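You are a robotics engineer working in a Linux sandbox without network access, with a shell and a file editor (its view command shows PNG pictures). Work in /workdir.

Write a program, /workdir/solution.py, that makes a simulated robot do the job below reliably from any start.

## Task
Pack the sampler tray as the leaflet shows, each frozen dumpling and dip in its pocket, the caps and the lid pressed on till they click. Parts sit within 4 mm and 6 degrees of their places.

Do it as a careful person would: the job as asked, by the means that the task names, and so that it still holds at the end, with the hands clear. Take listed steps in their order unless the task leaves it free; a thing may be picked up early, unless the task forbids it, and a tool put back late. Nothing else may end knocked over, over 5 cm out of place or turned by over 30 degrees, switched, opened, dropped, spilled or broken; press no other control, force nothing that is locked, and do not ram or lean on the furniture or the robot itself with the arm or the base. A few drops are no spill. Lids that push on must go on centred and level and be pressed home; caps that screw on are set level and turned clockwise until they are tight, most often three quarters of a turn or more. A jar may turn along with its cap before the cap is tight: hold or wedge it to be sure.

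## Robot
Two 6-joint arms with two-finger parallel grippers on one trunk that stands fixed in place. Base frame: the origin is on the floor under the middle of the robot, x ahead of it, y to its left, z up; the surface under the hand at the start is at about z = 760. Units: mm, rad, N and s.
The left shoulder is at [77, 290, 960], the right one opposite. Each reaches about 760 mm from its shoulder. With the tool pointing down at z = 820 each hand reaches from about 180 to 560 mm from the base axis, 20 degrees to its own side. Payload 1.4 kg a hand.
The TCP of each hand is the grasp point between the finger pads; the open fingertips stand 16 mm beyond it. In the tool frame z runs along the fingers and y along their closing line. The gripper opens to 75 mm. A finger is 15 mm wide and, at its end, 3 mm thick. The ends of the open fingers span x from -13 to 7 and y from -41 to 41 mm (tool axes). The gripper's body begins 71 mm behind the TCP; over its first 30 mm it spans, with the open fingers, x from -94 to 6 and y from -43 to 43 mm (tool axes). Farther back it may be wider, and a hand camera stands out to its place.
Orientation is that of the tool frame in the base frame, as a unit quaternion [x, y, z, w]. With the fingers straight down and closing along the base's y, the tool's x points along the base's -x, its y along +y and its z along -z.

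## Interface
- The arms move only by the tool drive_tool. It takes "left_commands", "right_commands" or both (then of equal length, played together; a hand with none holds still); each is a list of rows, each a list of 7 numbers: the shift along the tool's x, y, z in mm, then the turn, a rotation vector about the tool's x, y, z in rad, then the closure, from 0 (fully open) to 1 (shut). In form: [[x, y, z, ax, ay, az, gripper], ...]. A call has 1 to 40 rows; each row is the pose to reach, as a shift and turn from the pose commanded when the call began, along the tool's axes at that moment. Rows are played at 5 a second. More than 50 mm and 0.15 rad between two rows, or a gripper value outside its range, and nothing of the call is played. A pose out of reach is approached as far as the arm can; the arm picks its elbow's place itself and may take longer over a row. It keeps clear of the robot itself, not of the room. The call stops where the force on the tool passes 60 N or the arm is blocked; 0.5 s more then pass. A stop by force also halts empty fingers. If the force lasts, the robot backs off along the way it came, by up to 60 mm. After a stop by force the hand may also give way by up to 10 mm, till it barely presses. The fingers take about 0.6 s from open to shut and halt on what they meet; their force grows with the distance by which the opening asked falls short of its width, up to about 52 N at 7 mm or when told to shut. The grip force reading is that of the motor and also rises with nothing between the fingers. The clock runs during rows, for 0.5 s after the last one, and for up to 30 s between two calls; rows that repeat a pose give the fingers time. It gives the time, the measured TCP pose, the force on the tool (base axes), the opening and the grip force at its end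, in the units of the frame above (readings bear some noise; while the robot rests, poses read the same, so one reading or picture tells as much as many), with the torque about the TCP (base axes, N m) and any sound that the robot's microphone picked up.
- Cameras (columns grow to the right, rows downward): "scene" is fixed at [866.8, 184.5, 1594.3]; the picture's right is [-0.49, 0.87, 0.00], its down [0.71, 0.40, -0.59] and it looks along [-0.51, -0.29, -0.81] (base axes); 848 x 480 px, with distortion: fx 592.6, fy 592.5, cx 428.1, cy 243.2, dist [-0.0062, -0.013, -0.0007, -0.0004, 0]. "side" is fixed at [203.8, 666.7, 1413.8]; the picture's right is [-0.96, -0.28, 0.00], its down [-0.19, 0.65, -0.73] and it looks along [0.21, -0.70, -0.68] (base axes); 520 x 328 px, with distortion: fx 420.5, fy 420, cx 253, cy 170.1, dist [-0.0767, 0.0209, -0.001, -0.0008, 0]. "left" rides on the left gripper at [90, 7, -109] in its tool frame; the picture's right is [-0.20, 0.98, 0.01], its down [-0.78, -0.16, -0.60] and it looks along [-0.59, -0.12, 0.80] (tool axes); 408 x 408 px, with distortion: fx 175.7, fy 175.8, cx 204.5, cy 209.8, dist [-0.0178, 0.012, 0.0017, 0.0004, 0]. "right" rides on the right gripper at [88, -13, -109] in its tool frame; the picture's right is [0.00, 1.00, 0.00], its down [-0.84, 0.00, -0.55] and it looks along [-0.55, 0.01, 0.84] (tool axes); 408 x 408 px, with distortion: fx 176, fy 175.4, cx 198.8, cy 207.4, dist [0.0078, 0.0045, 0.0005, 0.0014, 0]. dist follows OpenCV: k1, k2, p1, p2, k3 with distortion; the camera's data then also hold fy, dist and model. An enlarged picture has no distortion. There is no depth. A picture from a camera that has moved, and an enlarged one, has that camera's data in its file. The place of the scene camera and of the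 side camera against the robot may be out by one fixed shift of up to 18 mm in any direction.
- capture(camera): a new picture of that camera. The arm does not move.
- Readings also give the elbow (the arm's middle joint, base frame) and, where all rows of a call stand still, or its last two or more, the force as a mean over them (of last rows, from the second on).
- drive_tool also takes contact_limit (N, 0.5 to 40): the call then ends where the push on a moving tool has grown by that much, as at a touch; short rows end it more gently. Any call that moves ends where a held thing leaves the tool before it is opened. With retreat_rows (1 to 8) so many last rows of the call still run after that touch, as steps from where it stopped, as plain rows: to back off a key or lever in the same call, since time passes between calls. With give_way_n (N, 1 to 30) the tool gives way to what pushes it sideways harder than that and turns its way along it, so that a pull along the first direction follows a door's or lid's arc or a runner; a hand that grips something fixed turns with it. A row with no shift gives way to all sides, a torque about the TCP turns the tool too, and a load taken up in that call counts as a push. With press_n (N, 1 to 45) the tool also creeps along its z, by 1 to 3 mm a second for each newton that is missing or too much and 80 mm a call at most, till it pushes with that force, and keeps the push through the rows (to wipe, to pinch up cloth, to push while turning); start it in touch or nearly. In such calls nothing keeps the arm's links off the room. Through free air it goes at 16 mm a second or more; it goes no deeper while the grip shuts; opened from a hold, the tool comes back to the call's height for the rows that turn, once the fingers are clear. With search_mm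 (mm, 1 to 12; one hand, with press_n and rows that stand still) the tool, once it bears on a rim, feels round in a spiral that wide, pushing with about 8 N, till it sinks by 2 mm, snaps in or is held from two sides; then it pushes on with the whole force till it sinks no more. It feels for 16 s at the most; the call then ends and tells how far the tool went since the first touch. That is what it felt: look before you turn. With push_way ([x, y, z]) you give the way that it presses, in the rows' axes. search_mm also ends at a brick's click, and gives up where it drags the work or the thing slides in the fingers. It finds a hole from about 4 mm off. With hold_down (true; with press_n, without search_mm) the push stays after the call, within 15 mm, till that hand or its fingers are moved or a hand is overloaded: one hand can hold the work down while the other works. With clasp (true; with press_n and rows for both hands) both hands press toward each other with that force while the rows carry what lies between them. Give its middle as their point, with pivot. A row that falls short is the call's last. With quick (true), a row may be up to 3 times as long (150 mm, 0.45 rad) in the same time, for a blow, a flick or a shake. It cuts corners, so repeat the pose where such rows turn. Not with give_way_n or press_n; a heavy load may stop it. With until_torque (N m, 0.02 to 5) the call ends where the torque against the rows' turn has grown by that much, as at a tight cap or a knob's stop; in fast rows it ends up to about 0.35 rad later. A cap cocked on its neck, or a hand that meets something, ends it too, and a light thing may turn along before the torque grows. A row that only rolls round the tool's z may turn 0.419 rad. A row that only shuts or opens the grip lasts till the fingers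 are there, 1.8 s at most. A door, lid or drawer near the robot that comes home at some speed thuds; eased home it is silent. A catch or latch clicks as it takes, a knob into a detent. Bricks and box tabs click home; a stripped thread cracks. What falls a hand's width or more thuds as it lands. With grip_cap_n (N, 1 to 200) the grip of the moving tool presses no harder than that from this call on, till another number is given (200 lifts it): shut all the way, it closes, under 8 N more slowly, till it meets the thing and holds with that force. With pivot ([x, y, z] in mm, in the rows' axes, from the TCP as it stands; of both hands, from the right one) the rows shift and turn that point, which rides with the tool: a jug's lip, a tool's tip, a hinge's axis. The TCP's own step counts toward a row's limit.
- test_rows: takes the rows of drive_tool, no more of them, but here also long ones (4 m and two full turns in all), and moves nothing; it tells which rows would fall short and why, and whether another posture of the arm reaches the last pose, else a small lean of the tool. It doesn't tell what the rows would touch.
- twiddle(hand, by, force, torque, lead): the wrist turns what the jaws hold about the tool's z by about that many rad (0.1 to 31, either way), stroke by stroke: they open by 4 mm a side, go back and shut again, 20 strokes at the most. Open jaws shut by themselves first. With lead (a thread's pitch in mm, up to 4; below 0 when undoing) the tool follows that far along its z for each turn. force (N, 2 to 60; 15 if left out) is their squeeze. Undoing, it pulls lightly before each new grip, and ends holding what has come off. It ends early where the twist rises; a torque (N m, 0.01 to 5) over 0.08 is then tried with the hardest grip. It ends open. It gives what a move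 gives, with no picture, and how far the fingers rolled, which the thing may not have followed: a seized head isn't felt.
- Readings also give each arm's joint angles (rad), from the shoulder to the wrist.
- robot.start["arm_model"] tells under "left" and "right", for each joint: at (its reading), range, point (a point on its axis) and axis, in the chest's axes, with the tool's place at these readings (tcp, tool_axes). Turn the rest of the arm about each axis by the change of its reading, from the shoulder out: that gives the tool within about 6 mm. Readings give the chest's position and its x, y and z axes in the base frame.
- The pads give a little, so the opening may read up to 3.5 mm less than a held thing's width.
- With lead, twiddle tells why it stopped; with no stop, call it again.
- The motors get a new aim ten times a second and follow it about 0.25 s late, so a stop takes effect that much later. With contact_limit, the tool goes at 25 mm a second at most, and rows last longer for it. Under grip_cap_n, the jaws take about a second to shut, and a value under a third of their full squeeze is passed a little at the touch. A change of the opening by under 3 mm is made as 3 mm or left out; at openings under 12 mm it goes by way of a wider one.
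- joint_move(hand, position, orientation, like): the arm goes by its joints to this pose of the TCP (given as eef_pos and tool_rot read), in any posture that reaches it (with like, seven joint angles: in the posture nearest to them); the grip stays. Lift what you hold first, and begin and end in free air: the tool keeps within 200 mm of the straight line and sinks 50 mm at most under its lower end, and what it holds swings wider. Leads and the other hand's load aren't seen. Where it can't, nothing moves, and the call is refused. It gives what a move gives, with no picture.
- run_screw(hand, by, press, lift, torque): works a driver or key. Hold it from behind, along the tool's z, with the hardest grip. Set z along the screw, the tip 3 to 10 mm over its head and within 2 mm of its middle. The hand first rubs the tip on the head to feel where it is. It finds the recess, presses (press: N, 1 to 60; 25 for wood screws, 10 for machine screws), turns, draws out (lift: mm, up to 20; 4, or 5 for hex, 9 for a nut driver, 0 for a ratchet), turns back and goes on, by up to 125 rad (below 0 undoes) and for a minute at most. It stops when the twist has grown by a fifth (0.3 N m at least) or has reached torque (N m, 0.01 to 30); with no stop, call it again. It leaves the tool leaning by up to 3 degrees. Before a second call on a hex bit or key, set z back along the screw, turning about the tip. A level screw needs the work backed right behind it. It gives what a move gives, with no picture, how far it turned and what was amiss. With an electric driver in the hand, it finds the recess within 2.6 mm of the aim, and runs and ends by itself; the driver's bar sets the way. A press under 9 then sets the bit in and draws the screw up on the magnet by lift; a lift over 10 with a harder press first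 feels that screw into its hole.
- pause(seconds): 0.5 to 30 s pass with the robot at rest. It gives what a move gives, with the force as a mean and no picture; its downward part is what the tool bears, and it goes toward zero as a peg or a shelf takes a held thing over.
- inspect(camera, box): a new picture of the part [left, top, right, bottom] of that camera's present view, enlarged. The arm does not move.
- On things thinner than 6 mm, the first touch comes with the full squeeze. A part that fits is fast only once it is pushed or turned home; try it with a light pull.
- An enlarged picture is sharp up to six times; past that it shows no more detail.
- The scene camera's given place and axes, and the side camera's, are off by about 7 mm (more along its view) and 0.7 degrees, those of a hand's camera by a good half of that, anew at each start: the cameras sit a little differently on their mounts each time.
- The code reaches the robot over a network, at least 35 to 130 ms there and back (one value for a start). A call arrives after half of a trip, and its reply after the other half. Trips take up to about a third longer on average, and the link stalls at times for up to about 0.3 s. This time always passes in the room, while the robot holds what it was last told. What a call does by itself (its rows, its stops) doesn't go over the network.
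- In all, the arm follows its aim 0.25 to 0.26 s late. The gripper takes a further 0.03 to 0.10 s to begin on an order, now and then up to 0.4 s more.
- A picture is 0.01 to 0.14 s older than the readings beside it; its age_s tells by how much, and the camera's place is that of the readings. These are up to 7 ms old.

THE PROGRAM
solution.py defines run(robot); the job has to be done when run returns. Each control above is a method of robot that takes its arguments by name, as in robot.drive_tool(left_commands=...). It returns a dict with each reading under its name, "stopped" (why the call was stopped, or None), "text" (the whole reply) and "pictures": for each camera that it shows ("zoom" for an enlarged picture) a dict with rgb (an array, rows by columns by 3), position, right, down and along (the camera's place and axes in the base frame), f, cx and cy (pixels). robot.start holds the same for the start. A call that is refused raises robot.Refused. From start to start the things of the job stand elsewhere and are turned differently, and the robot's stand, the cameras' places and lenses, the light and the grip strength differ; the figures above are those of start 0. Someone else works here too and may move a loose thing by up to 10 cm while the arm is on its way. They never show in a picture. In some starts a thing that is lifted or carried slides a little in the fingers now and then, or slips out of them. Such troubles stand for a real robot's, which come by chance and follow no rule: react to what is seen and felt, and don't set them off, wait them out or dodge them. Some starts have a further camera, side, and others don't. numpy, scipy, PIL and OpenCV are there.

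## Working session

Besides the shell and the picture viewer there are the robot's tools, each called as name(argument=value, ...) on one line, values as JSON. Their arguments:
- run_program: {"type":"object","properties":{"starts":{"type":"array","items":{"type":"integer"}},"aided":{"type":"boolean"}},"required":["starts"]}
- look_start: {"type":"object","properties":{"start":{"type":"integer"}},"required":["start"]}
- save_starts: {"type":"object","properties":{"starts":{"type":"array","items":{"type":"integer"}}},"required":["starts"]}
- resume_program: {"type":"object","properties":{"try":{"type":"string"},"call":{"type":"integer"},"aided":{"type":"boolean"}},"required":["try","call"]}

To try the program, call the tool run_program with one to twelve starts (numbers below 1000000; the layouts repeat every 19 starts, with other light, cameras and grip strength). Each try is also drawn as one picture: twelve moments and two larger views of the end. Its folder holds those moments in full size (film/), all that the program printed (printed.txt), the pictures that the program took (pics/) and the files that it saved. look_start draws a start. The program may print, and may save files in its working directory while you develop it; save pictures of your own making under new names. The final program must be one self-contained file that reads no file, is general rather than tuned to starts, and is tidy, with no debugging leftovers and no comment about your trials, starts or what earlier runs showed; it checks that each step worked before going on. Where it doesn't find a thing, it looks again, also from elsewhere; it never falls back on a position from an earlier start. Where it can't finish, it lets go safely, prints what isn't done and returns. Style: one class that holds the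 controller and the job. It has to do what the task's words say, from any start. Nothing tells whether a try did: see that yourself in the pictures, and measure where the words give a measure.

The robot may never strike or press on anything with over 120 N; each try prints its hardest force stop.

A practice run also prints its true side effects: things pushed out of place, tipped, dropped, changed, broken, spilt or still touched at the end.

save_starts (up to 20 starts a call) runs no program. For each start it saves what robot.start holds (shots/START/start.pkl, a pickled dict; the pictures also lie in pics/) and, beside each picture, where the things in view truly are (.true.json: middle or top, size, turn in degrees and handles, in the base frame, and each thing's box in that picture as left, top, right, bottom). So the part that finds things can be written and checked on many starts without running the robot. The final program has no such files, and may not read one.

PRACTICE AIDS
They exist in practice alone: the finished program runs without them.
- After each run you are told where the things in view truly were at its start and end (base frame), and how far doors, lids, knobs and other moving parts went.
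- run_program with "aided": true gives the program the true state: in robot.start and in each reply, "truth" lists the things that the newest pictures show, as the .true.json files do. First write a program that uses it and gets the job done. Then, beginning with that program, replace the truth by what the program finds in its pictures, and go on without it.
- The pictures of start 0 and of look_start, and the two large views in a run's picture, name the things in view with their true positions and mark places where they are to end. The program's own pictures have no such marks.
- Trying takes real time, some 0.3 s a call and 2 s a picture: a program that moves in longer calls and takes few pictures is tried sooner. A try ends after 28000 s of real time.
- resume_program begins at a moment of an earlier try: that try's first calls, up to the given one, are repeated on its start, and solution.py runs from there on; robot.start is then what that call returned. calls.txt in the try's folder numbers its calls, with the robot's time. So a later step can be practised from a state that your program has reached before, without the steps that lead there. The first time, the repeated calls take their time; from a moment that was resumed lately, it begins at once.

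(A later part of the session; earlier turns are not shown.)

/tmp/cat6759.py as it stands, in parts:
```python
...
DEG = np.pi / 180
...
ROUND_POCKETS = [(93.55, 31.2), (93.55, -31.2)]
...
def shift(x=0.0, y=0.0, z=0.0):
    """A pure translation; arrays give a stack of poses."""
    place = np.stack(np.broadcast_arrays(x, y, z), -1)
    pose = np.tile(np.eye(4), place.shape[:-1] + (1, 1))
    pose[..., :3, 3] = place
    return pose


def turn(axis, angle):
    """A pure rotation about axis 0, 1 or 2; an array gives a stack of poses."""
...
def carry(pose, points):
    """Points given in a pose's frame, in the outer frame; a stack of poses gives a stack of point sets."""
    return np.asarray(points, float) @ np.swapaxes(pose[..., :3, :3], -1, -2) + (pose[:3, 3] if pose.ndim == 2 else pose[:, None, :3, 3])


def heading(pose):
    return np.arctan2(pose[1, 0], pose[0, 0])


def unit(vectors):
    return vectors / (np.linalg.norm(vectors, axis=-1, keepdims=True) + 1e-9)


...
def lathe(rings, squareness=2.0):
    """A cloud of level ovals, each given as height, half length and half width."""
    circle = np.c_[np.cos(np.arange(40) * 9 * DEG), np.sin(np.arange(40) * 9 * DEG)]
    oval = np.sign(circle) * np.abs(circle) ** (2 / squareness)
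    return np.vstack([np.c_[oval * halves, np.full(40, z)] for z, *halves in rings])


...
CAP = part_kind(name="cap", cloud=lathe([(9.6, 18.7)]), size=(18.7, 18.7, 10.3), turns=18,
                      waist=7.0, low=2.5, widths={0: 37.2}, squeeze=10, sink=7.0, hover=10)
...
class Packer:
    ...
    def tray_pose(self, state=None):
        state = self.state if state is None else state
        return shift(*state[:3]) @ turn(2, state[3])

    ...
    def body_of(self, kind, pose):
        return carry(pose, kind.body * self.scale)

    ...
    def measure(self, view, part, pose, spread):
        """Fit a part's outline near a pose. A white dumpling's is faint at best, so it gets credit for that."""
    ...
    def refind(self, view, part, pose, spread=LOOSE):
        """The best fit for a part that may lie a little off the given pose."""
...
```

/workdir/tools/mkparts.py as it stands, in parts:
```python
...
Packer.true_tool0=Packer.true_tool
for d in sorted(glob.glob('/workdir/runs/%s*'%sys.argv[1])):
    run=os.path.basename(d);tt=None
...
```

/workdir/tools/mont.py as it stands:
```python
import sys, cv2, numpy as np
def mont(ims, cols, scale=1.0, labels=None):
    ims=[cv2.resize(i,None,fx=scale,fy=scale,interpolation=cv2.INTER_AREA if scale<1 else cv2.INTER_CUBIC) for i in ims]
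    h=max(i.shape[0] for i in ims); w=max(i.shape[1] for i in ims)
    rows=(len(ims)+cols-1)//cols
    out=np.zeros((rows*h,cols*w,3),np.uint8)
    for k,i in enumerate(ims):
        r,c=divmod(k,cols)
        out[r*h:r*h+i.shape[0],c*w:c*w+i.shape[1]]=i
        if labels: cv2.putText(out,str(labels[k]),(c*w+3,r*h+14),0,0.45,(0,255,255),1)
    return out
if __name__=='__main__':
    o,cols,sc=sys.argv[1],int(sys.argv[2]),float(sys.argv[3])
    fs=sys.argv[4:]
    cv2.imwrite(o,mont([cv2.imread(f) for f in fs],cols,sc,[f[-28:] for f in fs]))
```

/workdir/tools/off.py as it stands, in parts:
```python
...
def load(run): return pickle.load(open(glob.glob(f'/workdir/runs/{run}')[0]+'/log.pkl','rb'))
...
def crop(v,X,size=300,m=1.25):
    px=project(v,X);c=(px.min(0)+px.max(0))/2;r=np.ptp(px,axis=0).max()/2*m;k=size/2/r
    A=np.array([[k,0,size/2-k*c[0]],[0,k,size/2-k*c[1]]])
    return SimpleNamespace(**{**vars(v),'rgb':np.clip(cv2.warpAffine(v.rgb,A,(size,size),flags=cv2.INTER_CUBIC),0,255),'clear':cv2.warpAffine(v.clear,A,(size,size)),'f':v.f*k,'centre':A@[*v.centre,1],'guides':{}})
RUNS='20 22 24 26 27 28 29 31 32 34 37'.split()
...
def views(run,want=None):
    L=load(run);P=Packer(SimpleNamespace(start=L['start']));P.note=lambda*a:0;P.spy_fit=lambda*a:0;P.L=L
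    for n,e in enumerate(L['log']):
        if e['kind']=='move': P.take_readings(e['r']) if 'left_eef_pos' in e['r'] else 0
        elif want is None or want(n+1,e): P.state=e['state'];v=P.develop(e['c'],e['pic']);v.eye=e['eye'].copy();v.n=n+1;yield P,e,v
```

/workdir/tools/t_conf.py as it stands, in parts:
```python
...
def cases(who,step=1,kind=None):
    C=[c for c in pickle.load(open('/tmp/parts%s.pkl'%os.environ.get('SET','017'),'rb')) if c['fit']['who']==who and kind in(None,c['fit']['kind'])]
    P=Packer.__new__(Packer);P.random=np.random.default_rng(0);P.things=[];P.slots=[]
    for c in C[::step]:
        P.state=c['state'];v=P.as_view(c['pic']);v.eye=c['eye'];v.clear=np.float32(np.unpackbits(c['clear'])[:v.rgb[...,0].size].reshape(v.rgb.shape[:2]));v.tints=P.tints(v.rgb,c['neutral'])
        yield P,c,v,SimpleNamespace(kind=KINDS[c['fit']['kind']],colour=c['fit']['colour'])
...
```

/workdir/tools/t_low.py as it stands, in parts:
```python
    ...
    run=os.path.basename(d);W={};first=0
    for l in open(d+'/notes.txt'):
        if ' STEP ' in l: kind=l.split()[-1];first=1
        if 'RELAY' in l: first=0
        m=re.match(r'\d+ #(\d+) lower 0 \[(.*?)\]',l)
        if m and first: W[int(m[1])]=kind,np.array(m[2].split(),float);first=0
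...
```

View /workdir/view/a.png

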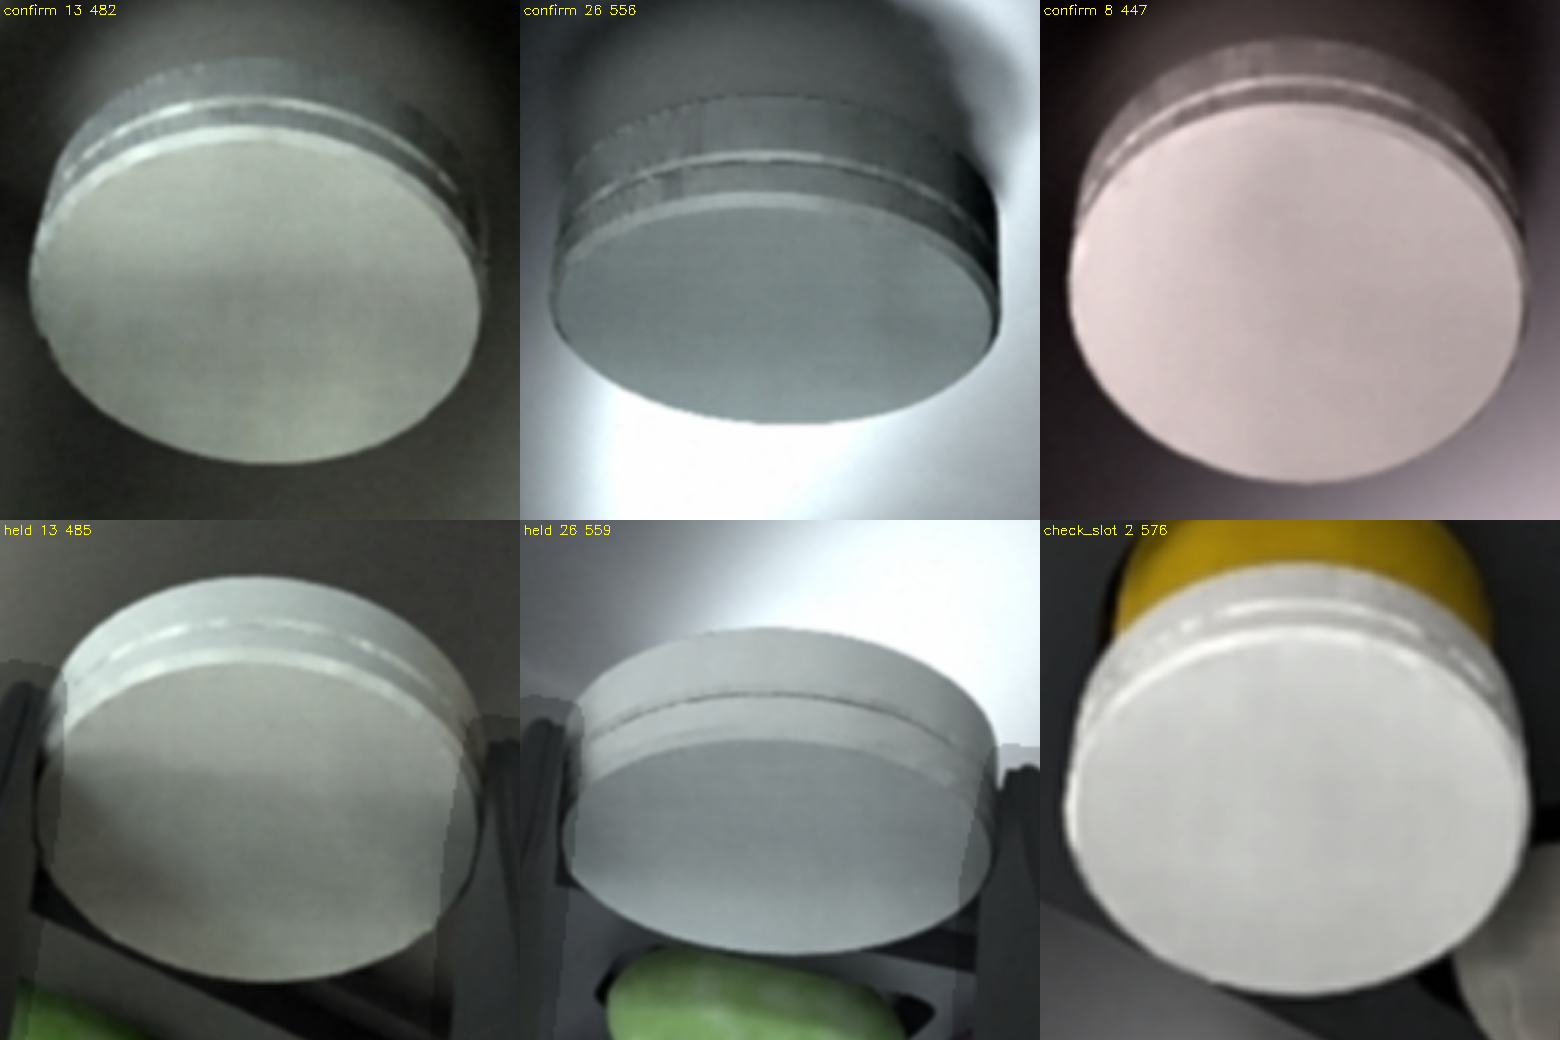

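```bash
cd /workdir/tools && python - <<'EOF'
import json,glob,numpy as np
R={}
for s in glob.glob('/workdir/shots/*/pics/*scene*.true.json'):
    T=json.load(open(s));T=T if isinstance(T,list) else T.get('things',T)
    tr=[t for t in T if 'black' in t['name']]
    if not tr: continue
    sc=(tr[0]['size'][0]+tr[0]['size'][1])/400.6
    for t in T:
        if 'tilt' in t: R.setdefault(t['name'].split()[-1],[]).append(np.r_[np.array(t['size'])/sc,t['tilt']])
for k,r in R.items(): print(k,len(r),np.mean(r,0).round(2),np.max(r,0)[3])
import pickle
L=pickle.load(open('/workdir/runs/017_start48/log.pkl','rb'));print([t for t in L['log'][240]['truth'] if t.get('tilt',0)>20])
EOF
cat > t_cap2.py <<'EOF'
from t_conf import *
from scipy.optimize import minimize
C=[]
for who in('held','check_slot'):
    for P,c,v,part in cases(who,1,'cap'):
        if c['tilt']<2 and c['fit']['support']>.6 and (who!='held' or v.f>600): C.append((c['state'],crop(v,P.body_of(CAP,c['fit']['pose']),240,1.5),c['fit']['pose'],who))
print(len(C))
def hull(p): return lathe([(0,18.9+p[0]),(5.8,18.9),(9.4+p[1],18.7+p[2]),(10.3+p[1],17.8+p[3])])
def cost(p,out=0):
    CAP.cloud=hull(p);S=[]
    for i,(st,v,pose,who) in enumerate(C):
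        P.state=st;f=P.measure(v,part,shift(*pose[:3,3]),(3,3,3,.3,.3,1));S.append([f.support,*(f.pose-pose)[:3,3],(f.pose[2,3]-st[2])/st[4]])
    S=np.array(S)
    if out:
        for w in('held','check_slot'): A=S[[c[3]==w for c in C]];print(w,A.mean(0),A.std(0))
    return -S[:,0].mean()
cost(np.zeros(4),1);r=minimize(cost,np.zeros(4),method='Nelder-Mead',options=dict(initial_simplex=np.r_[np.zeros((1,4)),.4*np.eye(4)],maxfev=60));print(r.x,r.fun);cost(r.x,1)
EOF
python t_cap2.py
```

```text
tray 38 [247.16 182.55  11.3    0.  ] 0.0
dumpling 180 [52.58 26.88 30.09  0.  ] 0.0
pot 40 [33.49 33.49 27.18  0.  ] 0.0
cap 40 [37.31 37.31 10.19  0.  ] 0.0
lid 20 [248.25 147.36  62.25   0.  ] 0.0
[{'name': 'frozen white dumpling', 'centre': [407.0, 183.0, 775.0], 'size': [52.0, 26.0, 30.0], 'yaw': 61.0, 'tilt': 128, 'foot_top_z': [753.0, 797.0]}]
13Traceback (most recent call last):
  File "/workdir/tools/t_cap2.py", line 17, in <module>
    cost(np.zeros(4),1);r=minimize(cost,np.zeros(4),method='Nelder-Mead',options=dict(initial_simplex=np.r_[np.zeros((1,4)),.4*np.eye(4)],maxfev=60));print(r.x,r.fun);cost(r.x,1)
    ~~~~^^^^^^^^^^^^^^^
  File "/workdir/tools/t_cap2.py", line 12, in cost
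    P.state=st;f=P.measure(v,part,shift(*pose[:3,3]),(3,3,3,.3,.3,1));S.append([f.support,*(f.pose-pose)[:3,3],(f.pose[2,3]-st[2])/st[4]])
                 ~~~~~~~~~^^^^^^^^^^^^^^^^^^^^^^^^^^^^^^^^^^^^^^^^^^^
  File "/tmp/cat6784.py", line 805, in measure
    fit = self.align(view, part.colour, outline, pose, np.diag(spread ** 2), 3)
  File "/tmp/cat6784.py", line 654, in align
    edges, weights = self.trace(view, colour, pixels[shown], normals, reach)
                     ~~~~~~~~~~^^^^^^^^^^^^^^^^^^^^^^^^^^^^^^^^^^^^^^^^^^^^^
  File "/tmp/cat6784.py", line 630, in trace
    merit = np.clip(fall(sample(self.guide(view, colour), lines).mean(2), 2), 0, 0.45)
                                ~~~~~~~~~~^^^^^^^^^^^^^^
  File "/tmp/cat6784.py", line 541, in guide
    guide = 4 * np.clip(along, -0.1, 0.12) + 0.7 * bright - 3 * np.clip(np.hypot(along, across) - 0.2, 0, 0.3)
            ~~~~~~~~~~~~~~~~~~~~~~~~~~~~~~~^~~~~~~~~~~~~~
ValueError: operands could not be broadcast together with shapes (408,408) (240,240) 
```

```bash
cd /workdir/tools && sed -i "s/'clear':cv2.warpAffine(v.clear,A,(size,size)),/'clear':cv2.warpAffine(v.clear,A,(size,size)),'tints':cv2.warpAffine(v.tints,A,(size,size)),/" off.py && sed -i "s/ and (who!='held' or v.f>600)//; s/18.9+p\[0\]),(5.8,18.9),(9.4+p\[1\],18.7+p\[2\]),(10.3+p\[1\],17.8/18.66+p[0]),(5.8,18.66),(9.4+p[1],18.5+p[2]),(10.2+p[1],17.7/" t_cap2.py && time python t_cap2.py
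```

```text
76
held [ 0.91 -1.29  0.54  0.78 42.09] [ 0.05  1.84  1.45  0.85 16.46]
check_slot [ 0.97 -1.57 -0.65  2.23 17.88] [0.02 0.69 0.91 0.54 0.54]
[-0.18 -0.31  0.23  0.36] -0.9178883893423392
held [ 0.91 -1.92  0.53  1.29 42.61] [ 0.05  2.    1.81  0.8  16.49]
check_slot [ 0.97 -1.83 -0.76  2.43 18.08] [0.02 0.76 1.04 0.53 0.51]
real	1m0.418s
user	1m0.093s
sys	0m0.296s
```

```bash
cd /workdir/tools && cat > t_cap2.py <<'EOF'
from t_conf import *
from scipy.optimize import minimize
C=[]
for SET in('017','016'):
  os.environ['SET']=SET
  for who in('confirm','check_slot','locate'):
    for P,c,v,part in cases(who,1,'cap'):
        if c['true'] is not None and c.get('tilt',0)<2 and np.linalg.norm((c['true']-c['fit']['pose'])[:3,3])<5 and c['fit']['support']>.6: C.append((c['state'],crop(v,P.body_of(CAP,c['fit']['pose']),240,1.7),c['fit']['pose'],who,c['true'],c['fit']['start']))
print(len(C))
def hull(p): return lathe([(0,19.05+p[0]),(5.8,19.05+p[4]),(9.4+p[1],19+p[2]),(10.2+p[1],18.2+p[3])])
def cost(p,out=0,zs=.3):
    CAP.cloud=hull(p) if len(p) else lathe([(9.6,18.7)]);S=[]
    for i,(st,v,pose,who,true,start) in enumerate(C):
        P.state=st;ray=(v.eye-pose)[:3,3]
        if not out and who=='locate': continue
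        f=P.refind(v,part,start) if out else P.measure(v,part,shift(*(pose[:3,3]+ray*(true-pose)[2,3]/ray[2])),(3,3,zs,.3,.3,1));d=(f.pose-true)[:3,3];u=unit(ray[:2]);S.append([f.support,d[:2]@u,d[0]*u[1]-d[1]*u[0],d[2]])
    S=np.array(S)
    if out:
        for w in('confirm','check_slot','locate'): A=S[[c[3]==w for c in C]];print(w,len(A),A.mean(0),A.std(0),np.percentile(A[:,0],[0,10]),np.abs(A[:,3]).max().round(1))
    return -S[:,0].mean()
cost([],1);cost(np.zeros(5),1);r=minimize(cost,np.zeros(5),method='Nelder-Mead',options=dict(initial_simplex=np.r_[np.zeros((1,5)),.3*np.eye(5)],maxfev=70));print(r.x,r.fun);cost(r.x,1)
EOF
time python t_cap2.py
```

```text
206
confirm 95 [ 0.94 -0.46  0.    0.57] [0.04 1.58 1.12 1.21] [0.78 0.88] 8.0
check_slot 29 [0.93 0.68 0.21 0.98] [0.03 0.65 0.72 0.83] [0.84 0.9 ] 3.5
locate 82 [ 0.95  0.71  0.19 -0.1 ] [0.03 1.16 1.4  1.24] [0.84 0.9 ] 3.3
confirm 95 [ 0.79 -3.52 -0.04 -2.17] [0.11 2.66 1.13 1.64] [0.53 0.66] 10.7
check_slot 29 [ 0.97 -1.16  0.25 -0.92] [0.02 0.63 0.73 0.78] [0.88 0.95] 2.1
locate 82 [ 0.79 -3.92  0.17 -6.99] [0.09 3.18 1.43 4.38] [0.63 0.68] 17.2
[-0.16 -0.06 -0.03  0.11 -0.02] -0.8306574961900819
confirm 95 [ 0.79 -3.38 -0.04 -2.06] [0.11 3.17 1.12 2.56] [0.45 0.65] 15.3
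check_slot 29 [ 0.97 -0.62  0.24 -0.37] [0.03 0.62 0.73 0.75] [0.88 0.95] 2.2
locate 82 [ 0.8  -3.86  0.16 -6.77] [0.09 3.24 1.4  4.55] [0.63 0.68] 16.7
real	2m17.228s
user	2m15.718s
sys	0m1.480s
```

```bash
cd /workdir/tools && cat > t_cap3.py <<'EOF'
from off import *
import re
CAP.cloud=lathe([(0,18.9),(5.8,19.03),(9.35,18.97),(10.15,18.3)]);R=[]
for d in sorted(glob.glob('/workdir/runs/%s*'%sys.argv[1])):
    run=os.path.basename(d);W={};first=0;last=0
    for l in open(d+'/notes.txt'):
        if ' STEP ' in l: first=l.split()[-1]=='cap'
        if 'held_' in l: last=int(l.split()[1][1:])
        m=re.match(r'\d+ #(\d+) lower 0 \[(.*?)\]',l)
        if m and first: W[last]=np.array(m[2].split(),float);first=0
    for P,e,v in views(run,lambda n,e:n in W):
        f=e['fits'][0];T=e['truth'];b=f['pose'];tr=[t for t in T if 'black' in t['name']][0];P.state=[x for x in P.L['log'][v.n:] if x['kind']=='pic'][0]['state']
        cap=max([t for t in T if 'pot cap' in t['name']],key=lambda t:t['centre'][2]);pot=min([t for t in T if 'dip' in t['name']],key=lambda t:np.linalg.norm(np.subtract(t['centre'],cap['centre'])))
        seat=min([carry(P.tray_pose(),np.array((*a,-6.5+13.6))*P.scale) for a in ROUND_POCKETS],key=lambda s:np.linalg.norm(s-b[:3,3]));true=np.subtract(cap['centre'],pot['centre']);Rz=turn(2,heading(b))[:3,:3]
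        part=SimpleNamespace(kind=CAP,colour='white');P.things=[];g=P.refind(v,part,b,(4,4,4,1,3,1))
        r=np.r_[W[v.n][:3],(true-carry(b,(0,0,5.1))+seat)@Rz,cap['tilt'],(true-carry(g.pose,(0,0,5.1))+seat)@Rz,np.arccos(g.pose[2,2])/DEG,g.support];R.append(r)
        print(run[9:],v.n,'miss',r[:3].round(1),'true-old',r[3:7].round(1),'true-new',r[7:].round(1),'el %.0f'%(np.arcsin(unit((v.eye-b)[:3,3])[2])/DEG))
print(np.mean(R,0),np.std(R,0),sep='\n')
EOF
python t_cap3.py 017
```

```text
13 455 miss [1.4 0.3 5.8] true-old [ 2.3 -0.5  0.2  0. ] true-new [ 1.  -0.5  1.1  0.6  0.9] el 43
13 489 miss [2.3 1.3 5.4] true-old [0.4 0.1 0.2 0. ] true-new [-0.2  0.2  0.7  0.5  0.9] el 49
13 574 miss [0.6 1.1 1.5] true-old [-1.  -0.2 -0.4  0. ] true-new [-2.2 -0.2  0.7  0.2  0.9] el 48
2 568 miss [ 0.1 -0.1  1.7] true-old [-1.5 -1.1 -0.8  0. ] true-new [-2.7 -1.1  0.2  0.6  0.8] el 48
2 605 miss [1.6 0.7 5.5] true-old [ 2.   0.1 -0.9  0. ] true-new [0.7 0.2 0.2 0.7 0.9] el 49
20 478 miss [0.4 0.2 1. ] true-old [-1.1  0.6  0.5  1. ] true-new [-1.3  0.9  1.2  0.8  0.8] el 34
20 514 miss [ 2.9 -0.7  1.1] true-old [-3.5 -0.2  2.   0. ] true-new [-0.  -0.1  0.1  0.3  0.9] el 40
24 500 miss [ 3.5 -0.8  2.2] true-old [-4.5  1.5  2.   0. ] true-new [-3.1  0.5  1.7  0.3  0.9] el 24
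24 583 miss [ 2.1 -0.   3.8] true-old [-3.9  0.8  1.   0. ] true-new [-2.6  0.6  1.   0.3  0.9] el 23
24 713 miss [ 5.1 -1.2  0.4] true-old [-3.9 -0.5  0.9  1. ] true-new [-1.2 -0.7  0.4  0.3  0.9] el 23
24 780 miss [0.5 1.2 3.9] true-old [ 0.3 -0.7 -0.4  1. ] true-new [-1.4 -0.1  0.5  0.4  0.8] el 21
26 563 miss [ 2.5 -0.7  5.2] true-old [ 3.  -0.  -1.8  4. ] true-new [-2.1 -0.5  0.6  3.8  0.9] el 37
3 575 miss [0.5 0.5 3.3] true-old [-0.3 -0.4  0.7  0. ] true-new [-1.2 -0.4  1.3  1.   0.9] el 45
3 620 miss [ 0.  -0.3  1.5] true-old [-0.8  1.1  1.3  1. ] true-new [-1.2  1.   1.5  1.   1. ] el 51
53 522 miss [ 4.  -0.2  6.5] true-old [ 2.7  0.8 -0.3  3. ] true-new [-1.2 -1.1  1.1  2.   0.9] el 28
6 570 miss [0.3 0.8 2.5] true-old [-0.9  0.9  0.4  2. ] true-new [-0.8  1.2  0.8  0.7  0.9] el 48
6 608 miss [-0.  -0.4  1.4] true-old [-0.1 -0.5  0.4  1. ] true-new [ 0.4 -0.2  0.4  0.6  1. ] el 49
8 458 miss [-0.6 -0.3  1.2] true-old [ 1.5  0.6 -0.1  0. ] true-new [0.8 0.6 0.3 1.4 0.9] el 45
8 492 miss [ 0.8 -2.1  5.5] true-old [-0.7 -0.9  0.2  1. ] true-new [-1.4 -1.   0.9  0.3  1. ] el 55
[ 1.48 -0.05  3.12 -0.53  0.09  0.25  0.79 -1.03 -0.03  0.77  0.83  0.9 ]
[1.51 0.84 1.94 2.2  0.71 0.93 1.1  1.18 0.68 0.45 0.83 0.05]
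```

```bash
cd /workdir && ls src tools dev && cat src/a_head.py src/b_shapes.py
```

```text
dev:
base.py
exp1.py
exp2.py
exp3.py
exp4.py
full.py
spy.py
x1.py
x2.py
x3.py
x4.py
x5.py

src:
a_head.py
b_shapes.py
c_sight.py
d_parts.py
e_motion.py
f_job.py

tools:
bad.py
calls.py
ed.py
kin0.py
kinfit.py
kinfit2.py
lagdata.py
lagshow.py
lg.py
mk.sh
mkparts.py
mkwhite.py
mont.py
n.sh
off.py
reach.py
sum.py
t_aim.py
t_br.py
t_cache.py
t_cache2.py
t_cal.py
t_cap.py
t_cap2.py
t_cap3.py
t_close.py
t_col.py
t_conf.py
t_conf2.py
t_conf3.py
t_conf4.py
t_conf5.py
t_cons.py
t_gath.py
t_joint.py
t_kin3.py
t_kin4.py
t_kin5.py
t_kin6.py
t_kin7.py
t_kin8.py
t_kin9.py
t_lay.py
t_leaf.py
t_lid.py
t_lid2.py
t_low.py
t_model.py
t_plan.py
t_plate.py
t_plate2.py
t_pleat.py
t_ramp.py
t_rel.py
t_rel2.py
t_shape.py
t_shape2.py
t_slip.py
t_spot.py
t_tip.py
t_tip2.py
t_tip3.py
t_tip4.py
t_tip5.py
t_tray.py
t_w2.py
t_w3.py
t_w4.py
t_white.py
t_z.py
tips.py
trayfit.py
trayfit2.py
vw.py
"""Pack the dumpling sampler tray as its leaflet shows.

The arms' readings are some degrees off, so the program first calibrates both arms and their
cameras against the edges of the sampler tray. Every part is then found by its outline, looked
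at again just before it is gripped, measured in the hand, set down and checked where it lies.
Units are mm, rad, N and s; poses are 4 x 4 matrices.
"""
from itertools import product
from types import SimpleNamespace

import cv2
import numpy as np
from numpy.lib.stride_tricks import sliding_window_view
from scipy.linalg import block_diag
from scipy.spatial import Delaunay
from scipy.spatial.transform import Rotation

DEG = np.pi / 180
SIDE = {"left": 1.0, "right": -1.0}
OTHER = {"left": "right", "right": "left"}
JOINT_MIN = np.array([-1.4, -1.46, 0.55, -1.47, 0.6, -1.99])
JOINT_MAX = np.array([1.4, 1.99, 2.9, 1.47, 2.55, 1.99])
STRAIGHT_ELBOW = 0.45
JOINT_STIFFNESS = np.array([80, 80, 80, 10, 10, 10]) * 1000.0
DEAD_BAND = np.array([0.25, 0.78, 0.65, 0.52, 0.52, 0.42]) * DEG
JOINT_JERK = np.array([0.04, 0.06, 0.12, 0.06, 0.06, 0.06]) * DEG
FINGERS_DOWN = np.diag([-1.0, 1.0, -1.0, 1.0])
WRIST_TO_TCP = np.array([-43.96, 0.0, -166.3])
LINK_MASSES = [(1, (0, 0, 132), 1.4), (2, (130, 0, 50), 1.0), (3, (0, 0, -50), 0.45),
               (4, (0, 0, -10), 0.4), (5, (0, 0, -80), 0.6)]

# The calibration state: the tray's x, y, top z, yaw and scale, then for each arm six joint
# offsets, sags and backlashes, the step of its camera on the bracket and the shift and tilt of its foot.
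ARM_STATE = {"left": slice(5, 34), "right": slice(34, 63)}

# The sampler tray at scale 1, from the middle of its top; +x is the end with the round pockets.
LONG_POCKETS = [(x, y) for y in (43.9, 0.0, -43.9) for x in (-85.05, -23.58, 37.89)]
ROUND_POCKETS = [(93.55, 31.2), (93.55, -31.2)]
POCKET_DEPTH, LEDGE_DEPTH, TRAY_HEIGHT = 6.5, 7.3, 11.7
CAP_SEAT, LID_SEAT = 15.0, -6.0
STEEL_FLOOR = 4.0
TOLERANCE = 4.0, 6 * DEG
CELL = 80
PATIENCE = 9
SURE, LIKELY = 0.62, 0.5

# How far a part may be from its expected pose: mm along and degrees about its axes.
LOOSE, STRADDLED, SEATED = (8, 8, 3, 0.3, 0.3, 15), (2, 2, 1.5, 0.2, 0.2, 2), (4, 4, 0.5, 1, 1, 8)
HELD, SLIPPED = (2, 1.5, 0.4, 1, 1, 2), (6, 2, 4, 3, 10, 4)

# The leaflet's layout, leftward and upward from the foot of its panel FROM ABOVE: three dark figures and its border,
# the icons of the four steps that fill the tray, the two pots as seen from their icon, and the panel's middle.
LEAFLET_LEAN = 30 * DEG
LEAFLET_FIGURES = [[(54.2, 76.0), (54.2, 11.2), (-54.2, 11.2), (-54.2, 76.0)],
                   [(169.8, 74.0), (180.6, 28.0), (85.4, 12.0), (74.2, 58.8)],
                   [(291.8, 232.8), (303.0, 191.2), (217.8, 176.4), (207.0, 218.8)],
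                   [(327.4, 284.8), (-71.0, 284.8), (-71.0, 0.0), (327.4, 0.0)]]
STEP_ICONS = np.array([(74.0, 247.8), (-53.0, 247.8), (201.4, 163.8), (74.0, 163.8)])
DRAWN_POTS = np.array([(51.4, -28.6), (55.4, -46.2)])
PLAN_MIDDLE, PLAN_SCALE = np.array([0.0, 43.6]), np.array([-0.436, 0.44])

# Hue (degrees) and saturation of the things' colours.
COLOURS = {"white": (40, 0.06), "green": (93, 0.4), "purple": (285, 0.3),
           "red": (6, 0.8), "yellow": (48, 0.7), "teal": (178, 0.5)}


def shift(x=0.0, y=0.0, z=0.0):
    """A pure translation; arrays give a stack of poses."""
    place = np.stack(np.broadcast_arrays(x, y, z), -1)
    pose = np.tile(np.eye(4), place.shape[:-1] + (1, 1))
    pose[..., :3, 3] = place
    return pose


def turn(axis, angle):
    """A pure rotation about axis 0, 1 or 2; an array gives a stack of poses."""
    i, j = (axis + 1) % 3, (axis + 2) % 3
    pose = np.zeros(np.shape(angle) + (4, 4))
    pose[..., axis, axis] = pose[..., 3, 3] = 1
    pose[..., i, i] = pose[..., j, j] = np.cos(angle)
    pose[..., j, i] = np.sin(angle)
    pose[..., i, j] = -pose[..., j, i]
    return pose


def nudge(step):
    """The pose for a step: a shift and a rotation vector."""
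    pose = shift(*step[:3])
    pose[:3, :3] = cv2.Rodrigues(np.array(step[3:], float))[0]
    return pose


def step_between(start, end):
    """The step, in the axes of start, that leads from one pose to another."""
    move = np.linalg.solve(start, end)
    return np.r_[move[:3, 3], Rotation.from_matrix(move[:3, :3]).as_rotvec()]


def carry(pose, points):
    """Points given in a pose's frame, in the outer frame; a stack of poses gives a stack of point sets."""
    return np.asarray(points, float) @ np.swapaxes(pose[..., :3, :3], -1, -2) + (pose[:3, 3] if pose.ndim == 2 else pose[:, None, :3, 3])


def heading(pose):
    return np.arctan2(pose[1, 0], pose[0, 0])


def unit(vectors):
    return vectors / (np.linalg.norm(vectors, axis=-1, keepdims=True) + 1e-9)


def slopes(function, at, size=1e-5):
    """The Jacobian of a vector function by differences."""
    base = function(at)
    return np.array([function(at + size * e) - base for e in np.eye(len(at))]).T / size


def link_poses(hand, q):
    """The frames of the six links and, last, of the tool."""
    side = SIDE[hand]
    frames = [shift(60, 300 * side, 960) @ turn(2, -side * q[0])]
    for link in (shift(20) @ turn(1, q[1]),
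                 shift(z=264) @ turn(1, q[2] - np.pi / 2),
                 shift(245, 0, 60) @ turn(1, q[3] - np.pi / 2),
                 shift(z=-74.04) @ turn(0, side * (q[4] - np.pi / 2)),
                 turn(2, side * q[5]),
                 shift(*WRIST_TO_TCP) @ FINGERS_DOWN):
        frames.append(frames[-1] @ link)
    return frames


def joints_for(hand, tool):
    """Joint angles for a tool pose or a stack of them; NaN where the arm is too short."""
    side = SIDE[hand]
    palm = tool @ FINGERS_DOWN
    wrist = tool[..., :3, 3] - palm[..., :3, :3] @ WRIST_TO_TCP - (60, 300 * side, 960)
    swing = np.arctan2(wrist[..., 1], wrist[..., 0])
    local = turn(2, -swing) @ palm
    pitch = np.arctan2(local[..., 0, 2], local[..., 2, 2])
    lean = np.arcsin(np.clip(-local[..., 1, 2], -1, 1))
    roll = np.arctan2(local[..., 1, 0], local[..., 1, 1])
    out = np.hypot(wrist[..., 0], wrist[..., 1]) - 20 + 74.04 * np.sin(pitch)
    up = wrist[..., 2] + 74.04 * np.cos(pitch)
    fore = np.hypot(245, 60)
    cosine = (out ** 2 + up ** 2 - 264 ** 2 - fore ** 2) / (2 * 264 * fore)
    bend = np.arccos(np.where(np.abs(cosine) <= 1, cosine, np.nan))
    lift = np.arctan2(out, up) - np.arctan2(fore * np.sin(bend), 264 + fore * cosine)
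    elbow = bend + np.arctan2(60, 245)
    return np.stack([-side * swing, lift, elbow, pitch - lift - elbow + np.pi,
                     np.pi / 2 + side * lean, side * roll], -1)


def footing(hand, errors, q, sense):
    """The shift and tilt of an arm's foot, which fade as it gets straight; sense is 1 for read joints, -1 for true ones."""
    side = SIDE[hand]
    outward = errors[0] * np.cos(q[..., 0]) - side * errors[1] * np.sin(q[..., 0])
    share = np.clip(20 * (q[..., 2] - 0.24 - 0.09 * sense * np.sign(outward)) / (np.abs(outward) + 1e-6), 0, 1)
    x, y, z, roll, pitch = np.multiply.outer(errors, share)
    return shift(60 + x, 300 * side + y, 960 + z) @ turn(0, roll) @ turn(1, pitch) @ shift(-60, -300 * side, -960)


def joint_axes(hand, frames):
    side = SIDE[hand]
    return np.array([sign * frame[:3, axis] for frame, axis, sign
                     in zip(frames, (2, 1, 1, 1, 0, 2), (-side, 1, 1, 1, side, side))])


def arm_jacobian(hand, q):
    """How the tool steps, in its own axes, for a turn of each joint."""
    *frames, tool = link_poses(hand, q)
    axes = joint_axes(hand, frames)
    levers = tool[:3, 3] - np.array(frames)[:, :3, 3]
    return np.c_[np.cross(axes, levers) @ tool[:3, :3], axes @ tool[:3, :3]].T


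def weight_torques(hand, q):
    """The torques (N m) that the arm's own weight puts on its joints."""
    frames = link_poses(hand, q)[:6]
    axes, torques = joint_axes(hand, frames), np.zeros(6)
    for link, middle, mass in LINK_MASSES:
        levers = carry(frames[link], middle) - np.array(frames)[:, :3, 3]
        about = (np.cross(levers, (0, 0, -9.81e-3 * mass)) * axes).sum(1)
        torques[:link + 1] += about[:link + 1]
    return torques


def hand_pose(place, yaw, pitch=0.0, lean=0.0):
    """A tool pose whose camera looks along yaw; pitch tips the fingers that way."""
    return shift(*place) @ turn(2, yaw) @ turn(0, lean) @ turn(1, -pitch) @ FINGERS_DOWN


def rounded_box(half_x, half_y, radius, spacing):
    """Points on a rounded rectangle at z = 0, with their outward normals."""
    points, normals = [], []
    arc = int(np.ceil(radius * np.pi / 2 / spacing))
    inner = np.array([half_x - radius, half_y - radius, 0])
    for angle in (np.arange(4 * arc) + 0.5) * np.pi / 2 / max(arc, 1):
        normals.append(np.array([np.cos(angle), np.sin(angle), 0]))
        points.append(np.sign(normals[-1]) * inner + radius * normals[-1])
    for axis, sign in product((0, 1), (1, -1)):
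        count = int(2 * inner[1 - axis] / spacing + 0.5)
        for along in (2 * np.arange(count) + 1) / max(count, 1) - 1:
            normals.append(sign * np.eye(3)[axis])
            points.append(normals[-1] * (inner + radius) + along * inner * np.eye(3)[1 - axis])
    return np.array(points), np.array(normals)


def corners(xs, ys, zs):
    return np.array(list(product(xs, ys, zs)), float)


def project(view, points):
    """Pixels of base-frame points in a view."""
    local = (np.asarray(points, float) - view.eye[:3, 3]) @ view.eye[:3, :3]
    return view.f * local[..., :2] / np.maximum(local[..., 2:], 1) + view.centre


def cast(view, pixels, height):
    """Where the rays through pixels meet a level plane."""
    flat = (pixels - view.centre) / view.f
    rays = np.c_[flat, np.ones(len(flat))] @ view.eye[:3, :3].T
    return view.eye[:3, 3] + rays * (height - view.eye[2, 3]) / np.minimum(rays[:, 2:], -0.01)


def sample(image, pixels):
    """Interpolated image values at an array of pixels; zero outside."""
    grid = pixels.astype(np.float32).reshape(len(pixels), -1, 2)
    return cv2.remap(image, grid, None, cv2.INTER_LINEAR).reshape(pixels.shape[:-1] + image.shape[2:])


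def blur(image, size):
    return cv2.GaussianBlur(image, (0, 0), size)


def either_way(vectors):
    """Plane vectors extended so that their dot product is also high when they point opposite ways."""
    x, y = np.moveaxis(vectors, -1, 0)
    return np.stack([0.6 * x, 0.6 * y, x * x - y * y, 2 * x * y], -1)


def tray_edges():
    """Points and tangents of the tray's edges, their walls' normals and the view they need."""
    edges = []

    def add(ring, middle, z, wall, darker, slant=0.12):
        points, normals = ring
        edges.append(np.c_[points + (*middle, z), darker * np.cross((0, 0, 1), normals),
                           wall * normals, np.full(len(points), slant)])

    for ring, middles in ((rounded_box(27.7, 14.85, 8.85, 7), LONG_POCKETS),
                          (rounded_box(17.55, 17.55, 17.55, 5), ROUND_POCKETS)):
        for middle in middles:
            add(ring, middle, 0, -1, -1)
            add(ring, middle, -POCKET_DEPTH, -1, 1)
    top, foot = rounded_box(121.1, 70.3, 0, 8), rounded_box(125.5, 74.8, 0, 8)
    add(top, (0, 0), 0, 1, 1)
    add(top, (0, 0), 0, -1, -1, 0.8)
    add(top, (0, 0), -LEDGE_DEPTH, 1, -1)
    add(foot, (0, 0), -LEDGE_DEPTH, 1, 1)
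    add(foot, (0, 0), -TRAY_HEIGHT, 1, -1)
    return np.split(np.vstack(edges), (3, 6, 9), axis=1)


def hand_blocks(gap):
    """Convex blocks that make up the gripper, in the tool frame; the fingertips come first."""
    def section(side, back, front, thick, z):
        return corners((back, front), side * (gap / 2 + np.array([0, thick])), [z])

    tip, middle, root = (-7, 5.5, 3, 16), (-28, 6, 7.6, -12), (-68, 6, 28, -71)
    blocks = [np.r_[section(side, *low), section(side, *high)]
              for low, high in ((tip, middle), (middle, root)) for side in (1, -1)]
    return blocks + [corners((-94, 8), (-65, 65), (-67, -101))]


def hand_points(gap):
    """Points all over the fingers, and over the rest of the hand with its camera and its wrist."""
    blocks = hand_blocks(gap) + [corners((68, 105), (-28, 28), (-88, -128)), corners((-140, -10), (-35, 35), (-135, -200))]
    filled = [np.unique(((block + block[:, None]) / 2).reshape(-1, 3), axis=0) for block in blocks]
    return np.vstack(filled[:2]), np.vstack(filled[2:])


def silhouette(cloud, eye, count=60):
    """Points and tangents along the outline of a convex cloud, as seen from a place."""
    rays = cloud - eye
    ahead = unit(rays.mean(0))
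    across = unit(np.cross(ahead, np.eye(3)[np.argmin(np.abs(ahead))]))
    flat = rays @ np.c_[across, np.cross(ahead, across)] / (rays @ ahead)[:, None]
    hull = cv2.convexHull(flat.astype(np.float32), clockwise=True, returnPoints=False).ravel()
    hull = np.r_[hull, hull[0]]
    run = np.r_[0, np.cumsum(np.linalg.norm(np.diff(flat[hull], axis=0), axis=1))]
    at = np.interp((np.arange(count) + 0.5) * run[-1] / count, run, np.arange(len(hull)))
    start, end = cloud[hull[at.astype(int)]], cloud[hull[at.astype(int) + 1]]
    return start + (at % 1)[:, None] * (end - start), end - start


def lathe(rings, squareness=2.0):
    """A cloud of level ovals, each given as height, half length and half width."""
    circle = np.c_[np.cos(np.arange(40) * 9 * DEG), np.sin(np.arange(40) * 9 * DEG)]
    oval = np.sign(circle) * np.abs(circle) ** (2 / squareness)
    return np.vstack([np.c_[oval * halves, np.full(40, z)] for z, *halves in rings])


def dumpling_cloud():
    levels = np.sin(np.linspace(0, 1.45, 8))
    belly = [(13.5 * (1 - u), *np.array([26.15, 14.0]) * (1 - u ** 3) ** (1 / 3)) for u in levels]
    crest = [(13.5 + 16.9 * u, 26.15 * (1 - u * u) ** 0.5, 14.0 * (1 - u * u) ** 1.7) for u in levels[1:]]
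    return lathe(belly + crest, 1.85)


def on_leaflet(spots):
    """Spots on the leaning sheet as points in the leaflet's level frame."""
    return carry(turn(1, LEAFLET_LEAN), np.c_[np.zeros(len(spots)), spots])


def line_outline(lines):
    """An outline that runs along chains of corners and is the same from everywhere."""
    points, tangents = [], []
    for ends in lines:
        for start, end in zip(ends, ends[1:]):
            for point in np.linspace(start, end, 5 + int(1.2 * np.linalg.norm(end - start) ** 0.5))[1:-1]:
                points.append(point)
                tangents.append(start - end)
    return lambda eye: (np.array(points), np.array(tangents))


def leaflet_outline(figures):
    return line_outline(on_leaflet(figure + figure[:1]) for figure in figures)


def part_kind(size, **traits):
    """A kind of part, with points round its foot and round its top."""
    ring = rounded_box(*size[:2], size[1] if size[1] < 30 else 1, max(size[1] / 2, 12))[0]
    return SimpleNamespace(size=size, body=np.r_[ring, ring + (0, 0, size[2])], **traits)


TRAY_EDGES = tray_edges()

# The corners of an open finger's outline in its hand's camera, in the tool frame.
FINGER = np.array([(6, 51.8, -28), (6, 45.05, -11.85), (5.7, 40.2, 16), (4.85, 37.8, 16), (-7.3, 37.8, 15.8), (-29.9, 37.8, -15)])
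FINGERS = [FINGER, FINGER[::-1] * (1, -1, 1)]

# The robot's plate and the feet of its arms, with the margin that it keeps from them: pose, half sizes and height.
ROBOT_BODY = [(shift(), (165, 450, 855))] + [(shift(60, 300 * side), (64, 60, 1000)) for side in SIDE.values()]

# For each kind of part at scale 1, from the middle of its foot: the cloud whose outline shows, half its length and
# width and its height, the turns that leave it the same, the height at which it is gripped, the lowest height of a
# fingertip, its width there for each turn of the hand, the squeeze that it gets, how far it sinks into its seat and
# the height from which it is let down.
DUMPLING = part_kind(name="dumpling", cloud=dumpling_cloud(), size=(26.3, 13.6, 30.3), turns=2,
                           waist=13.5, low=8.8, widths={0: 27.0}, squeeze=6, sink=6.5, hover=9.5)
POT = part_kind(name="pot", cloud=lathe([(0, 14), (1.4, 16.9), (20, 16.9), (26, 15.45), (27.2, 14.3)]),
                      size=(16.7, 16.7, 27.3), turns=18, waist=17.0, low=11.0, widths={0: 33.2}, squeeze=12, sink=6.5, hover=9.5)
CAP = part_kind(name="cap", cloud=lathe([(9.6, 18.7)]), size=(18.7, 18.7, 10.3), turns=18,
                      waist=7.0, low=2.5, widths={0: 37.2}, squeeze=10, sink=7.0, hover=10)
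LID = part_kind(name="lid", cloud=(corners((-26.8, 26.8), (-5.5, 5.5), (43, 60.4))[:, None]
                                         + 2 * unit(corners(*[(-1, 0, 1)] * 3))).reshape(-1, 3),
                      size=(124.6, 74.0, 62.4), turns=2, waist=54.0, low=45.5, widths={0: 15.2, 90: 57.5}, squeeze=30,
                      sink=7.3, hover=14)
```

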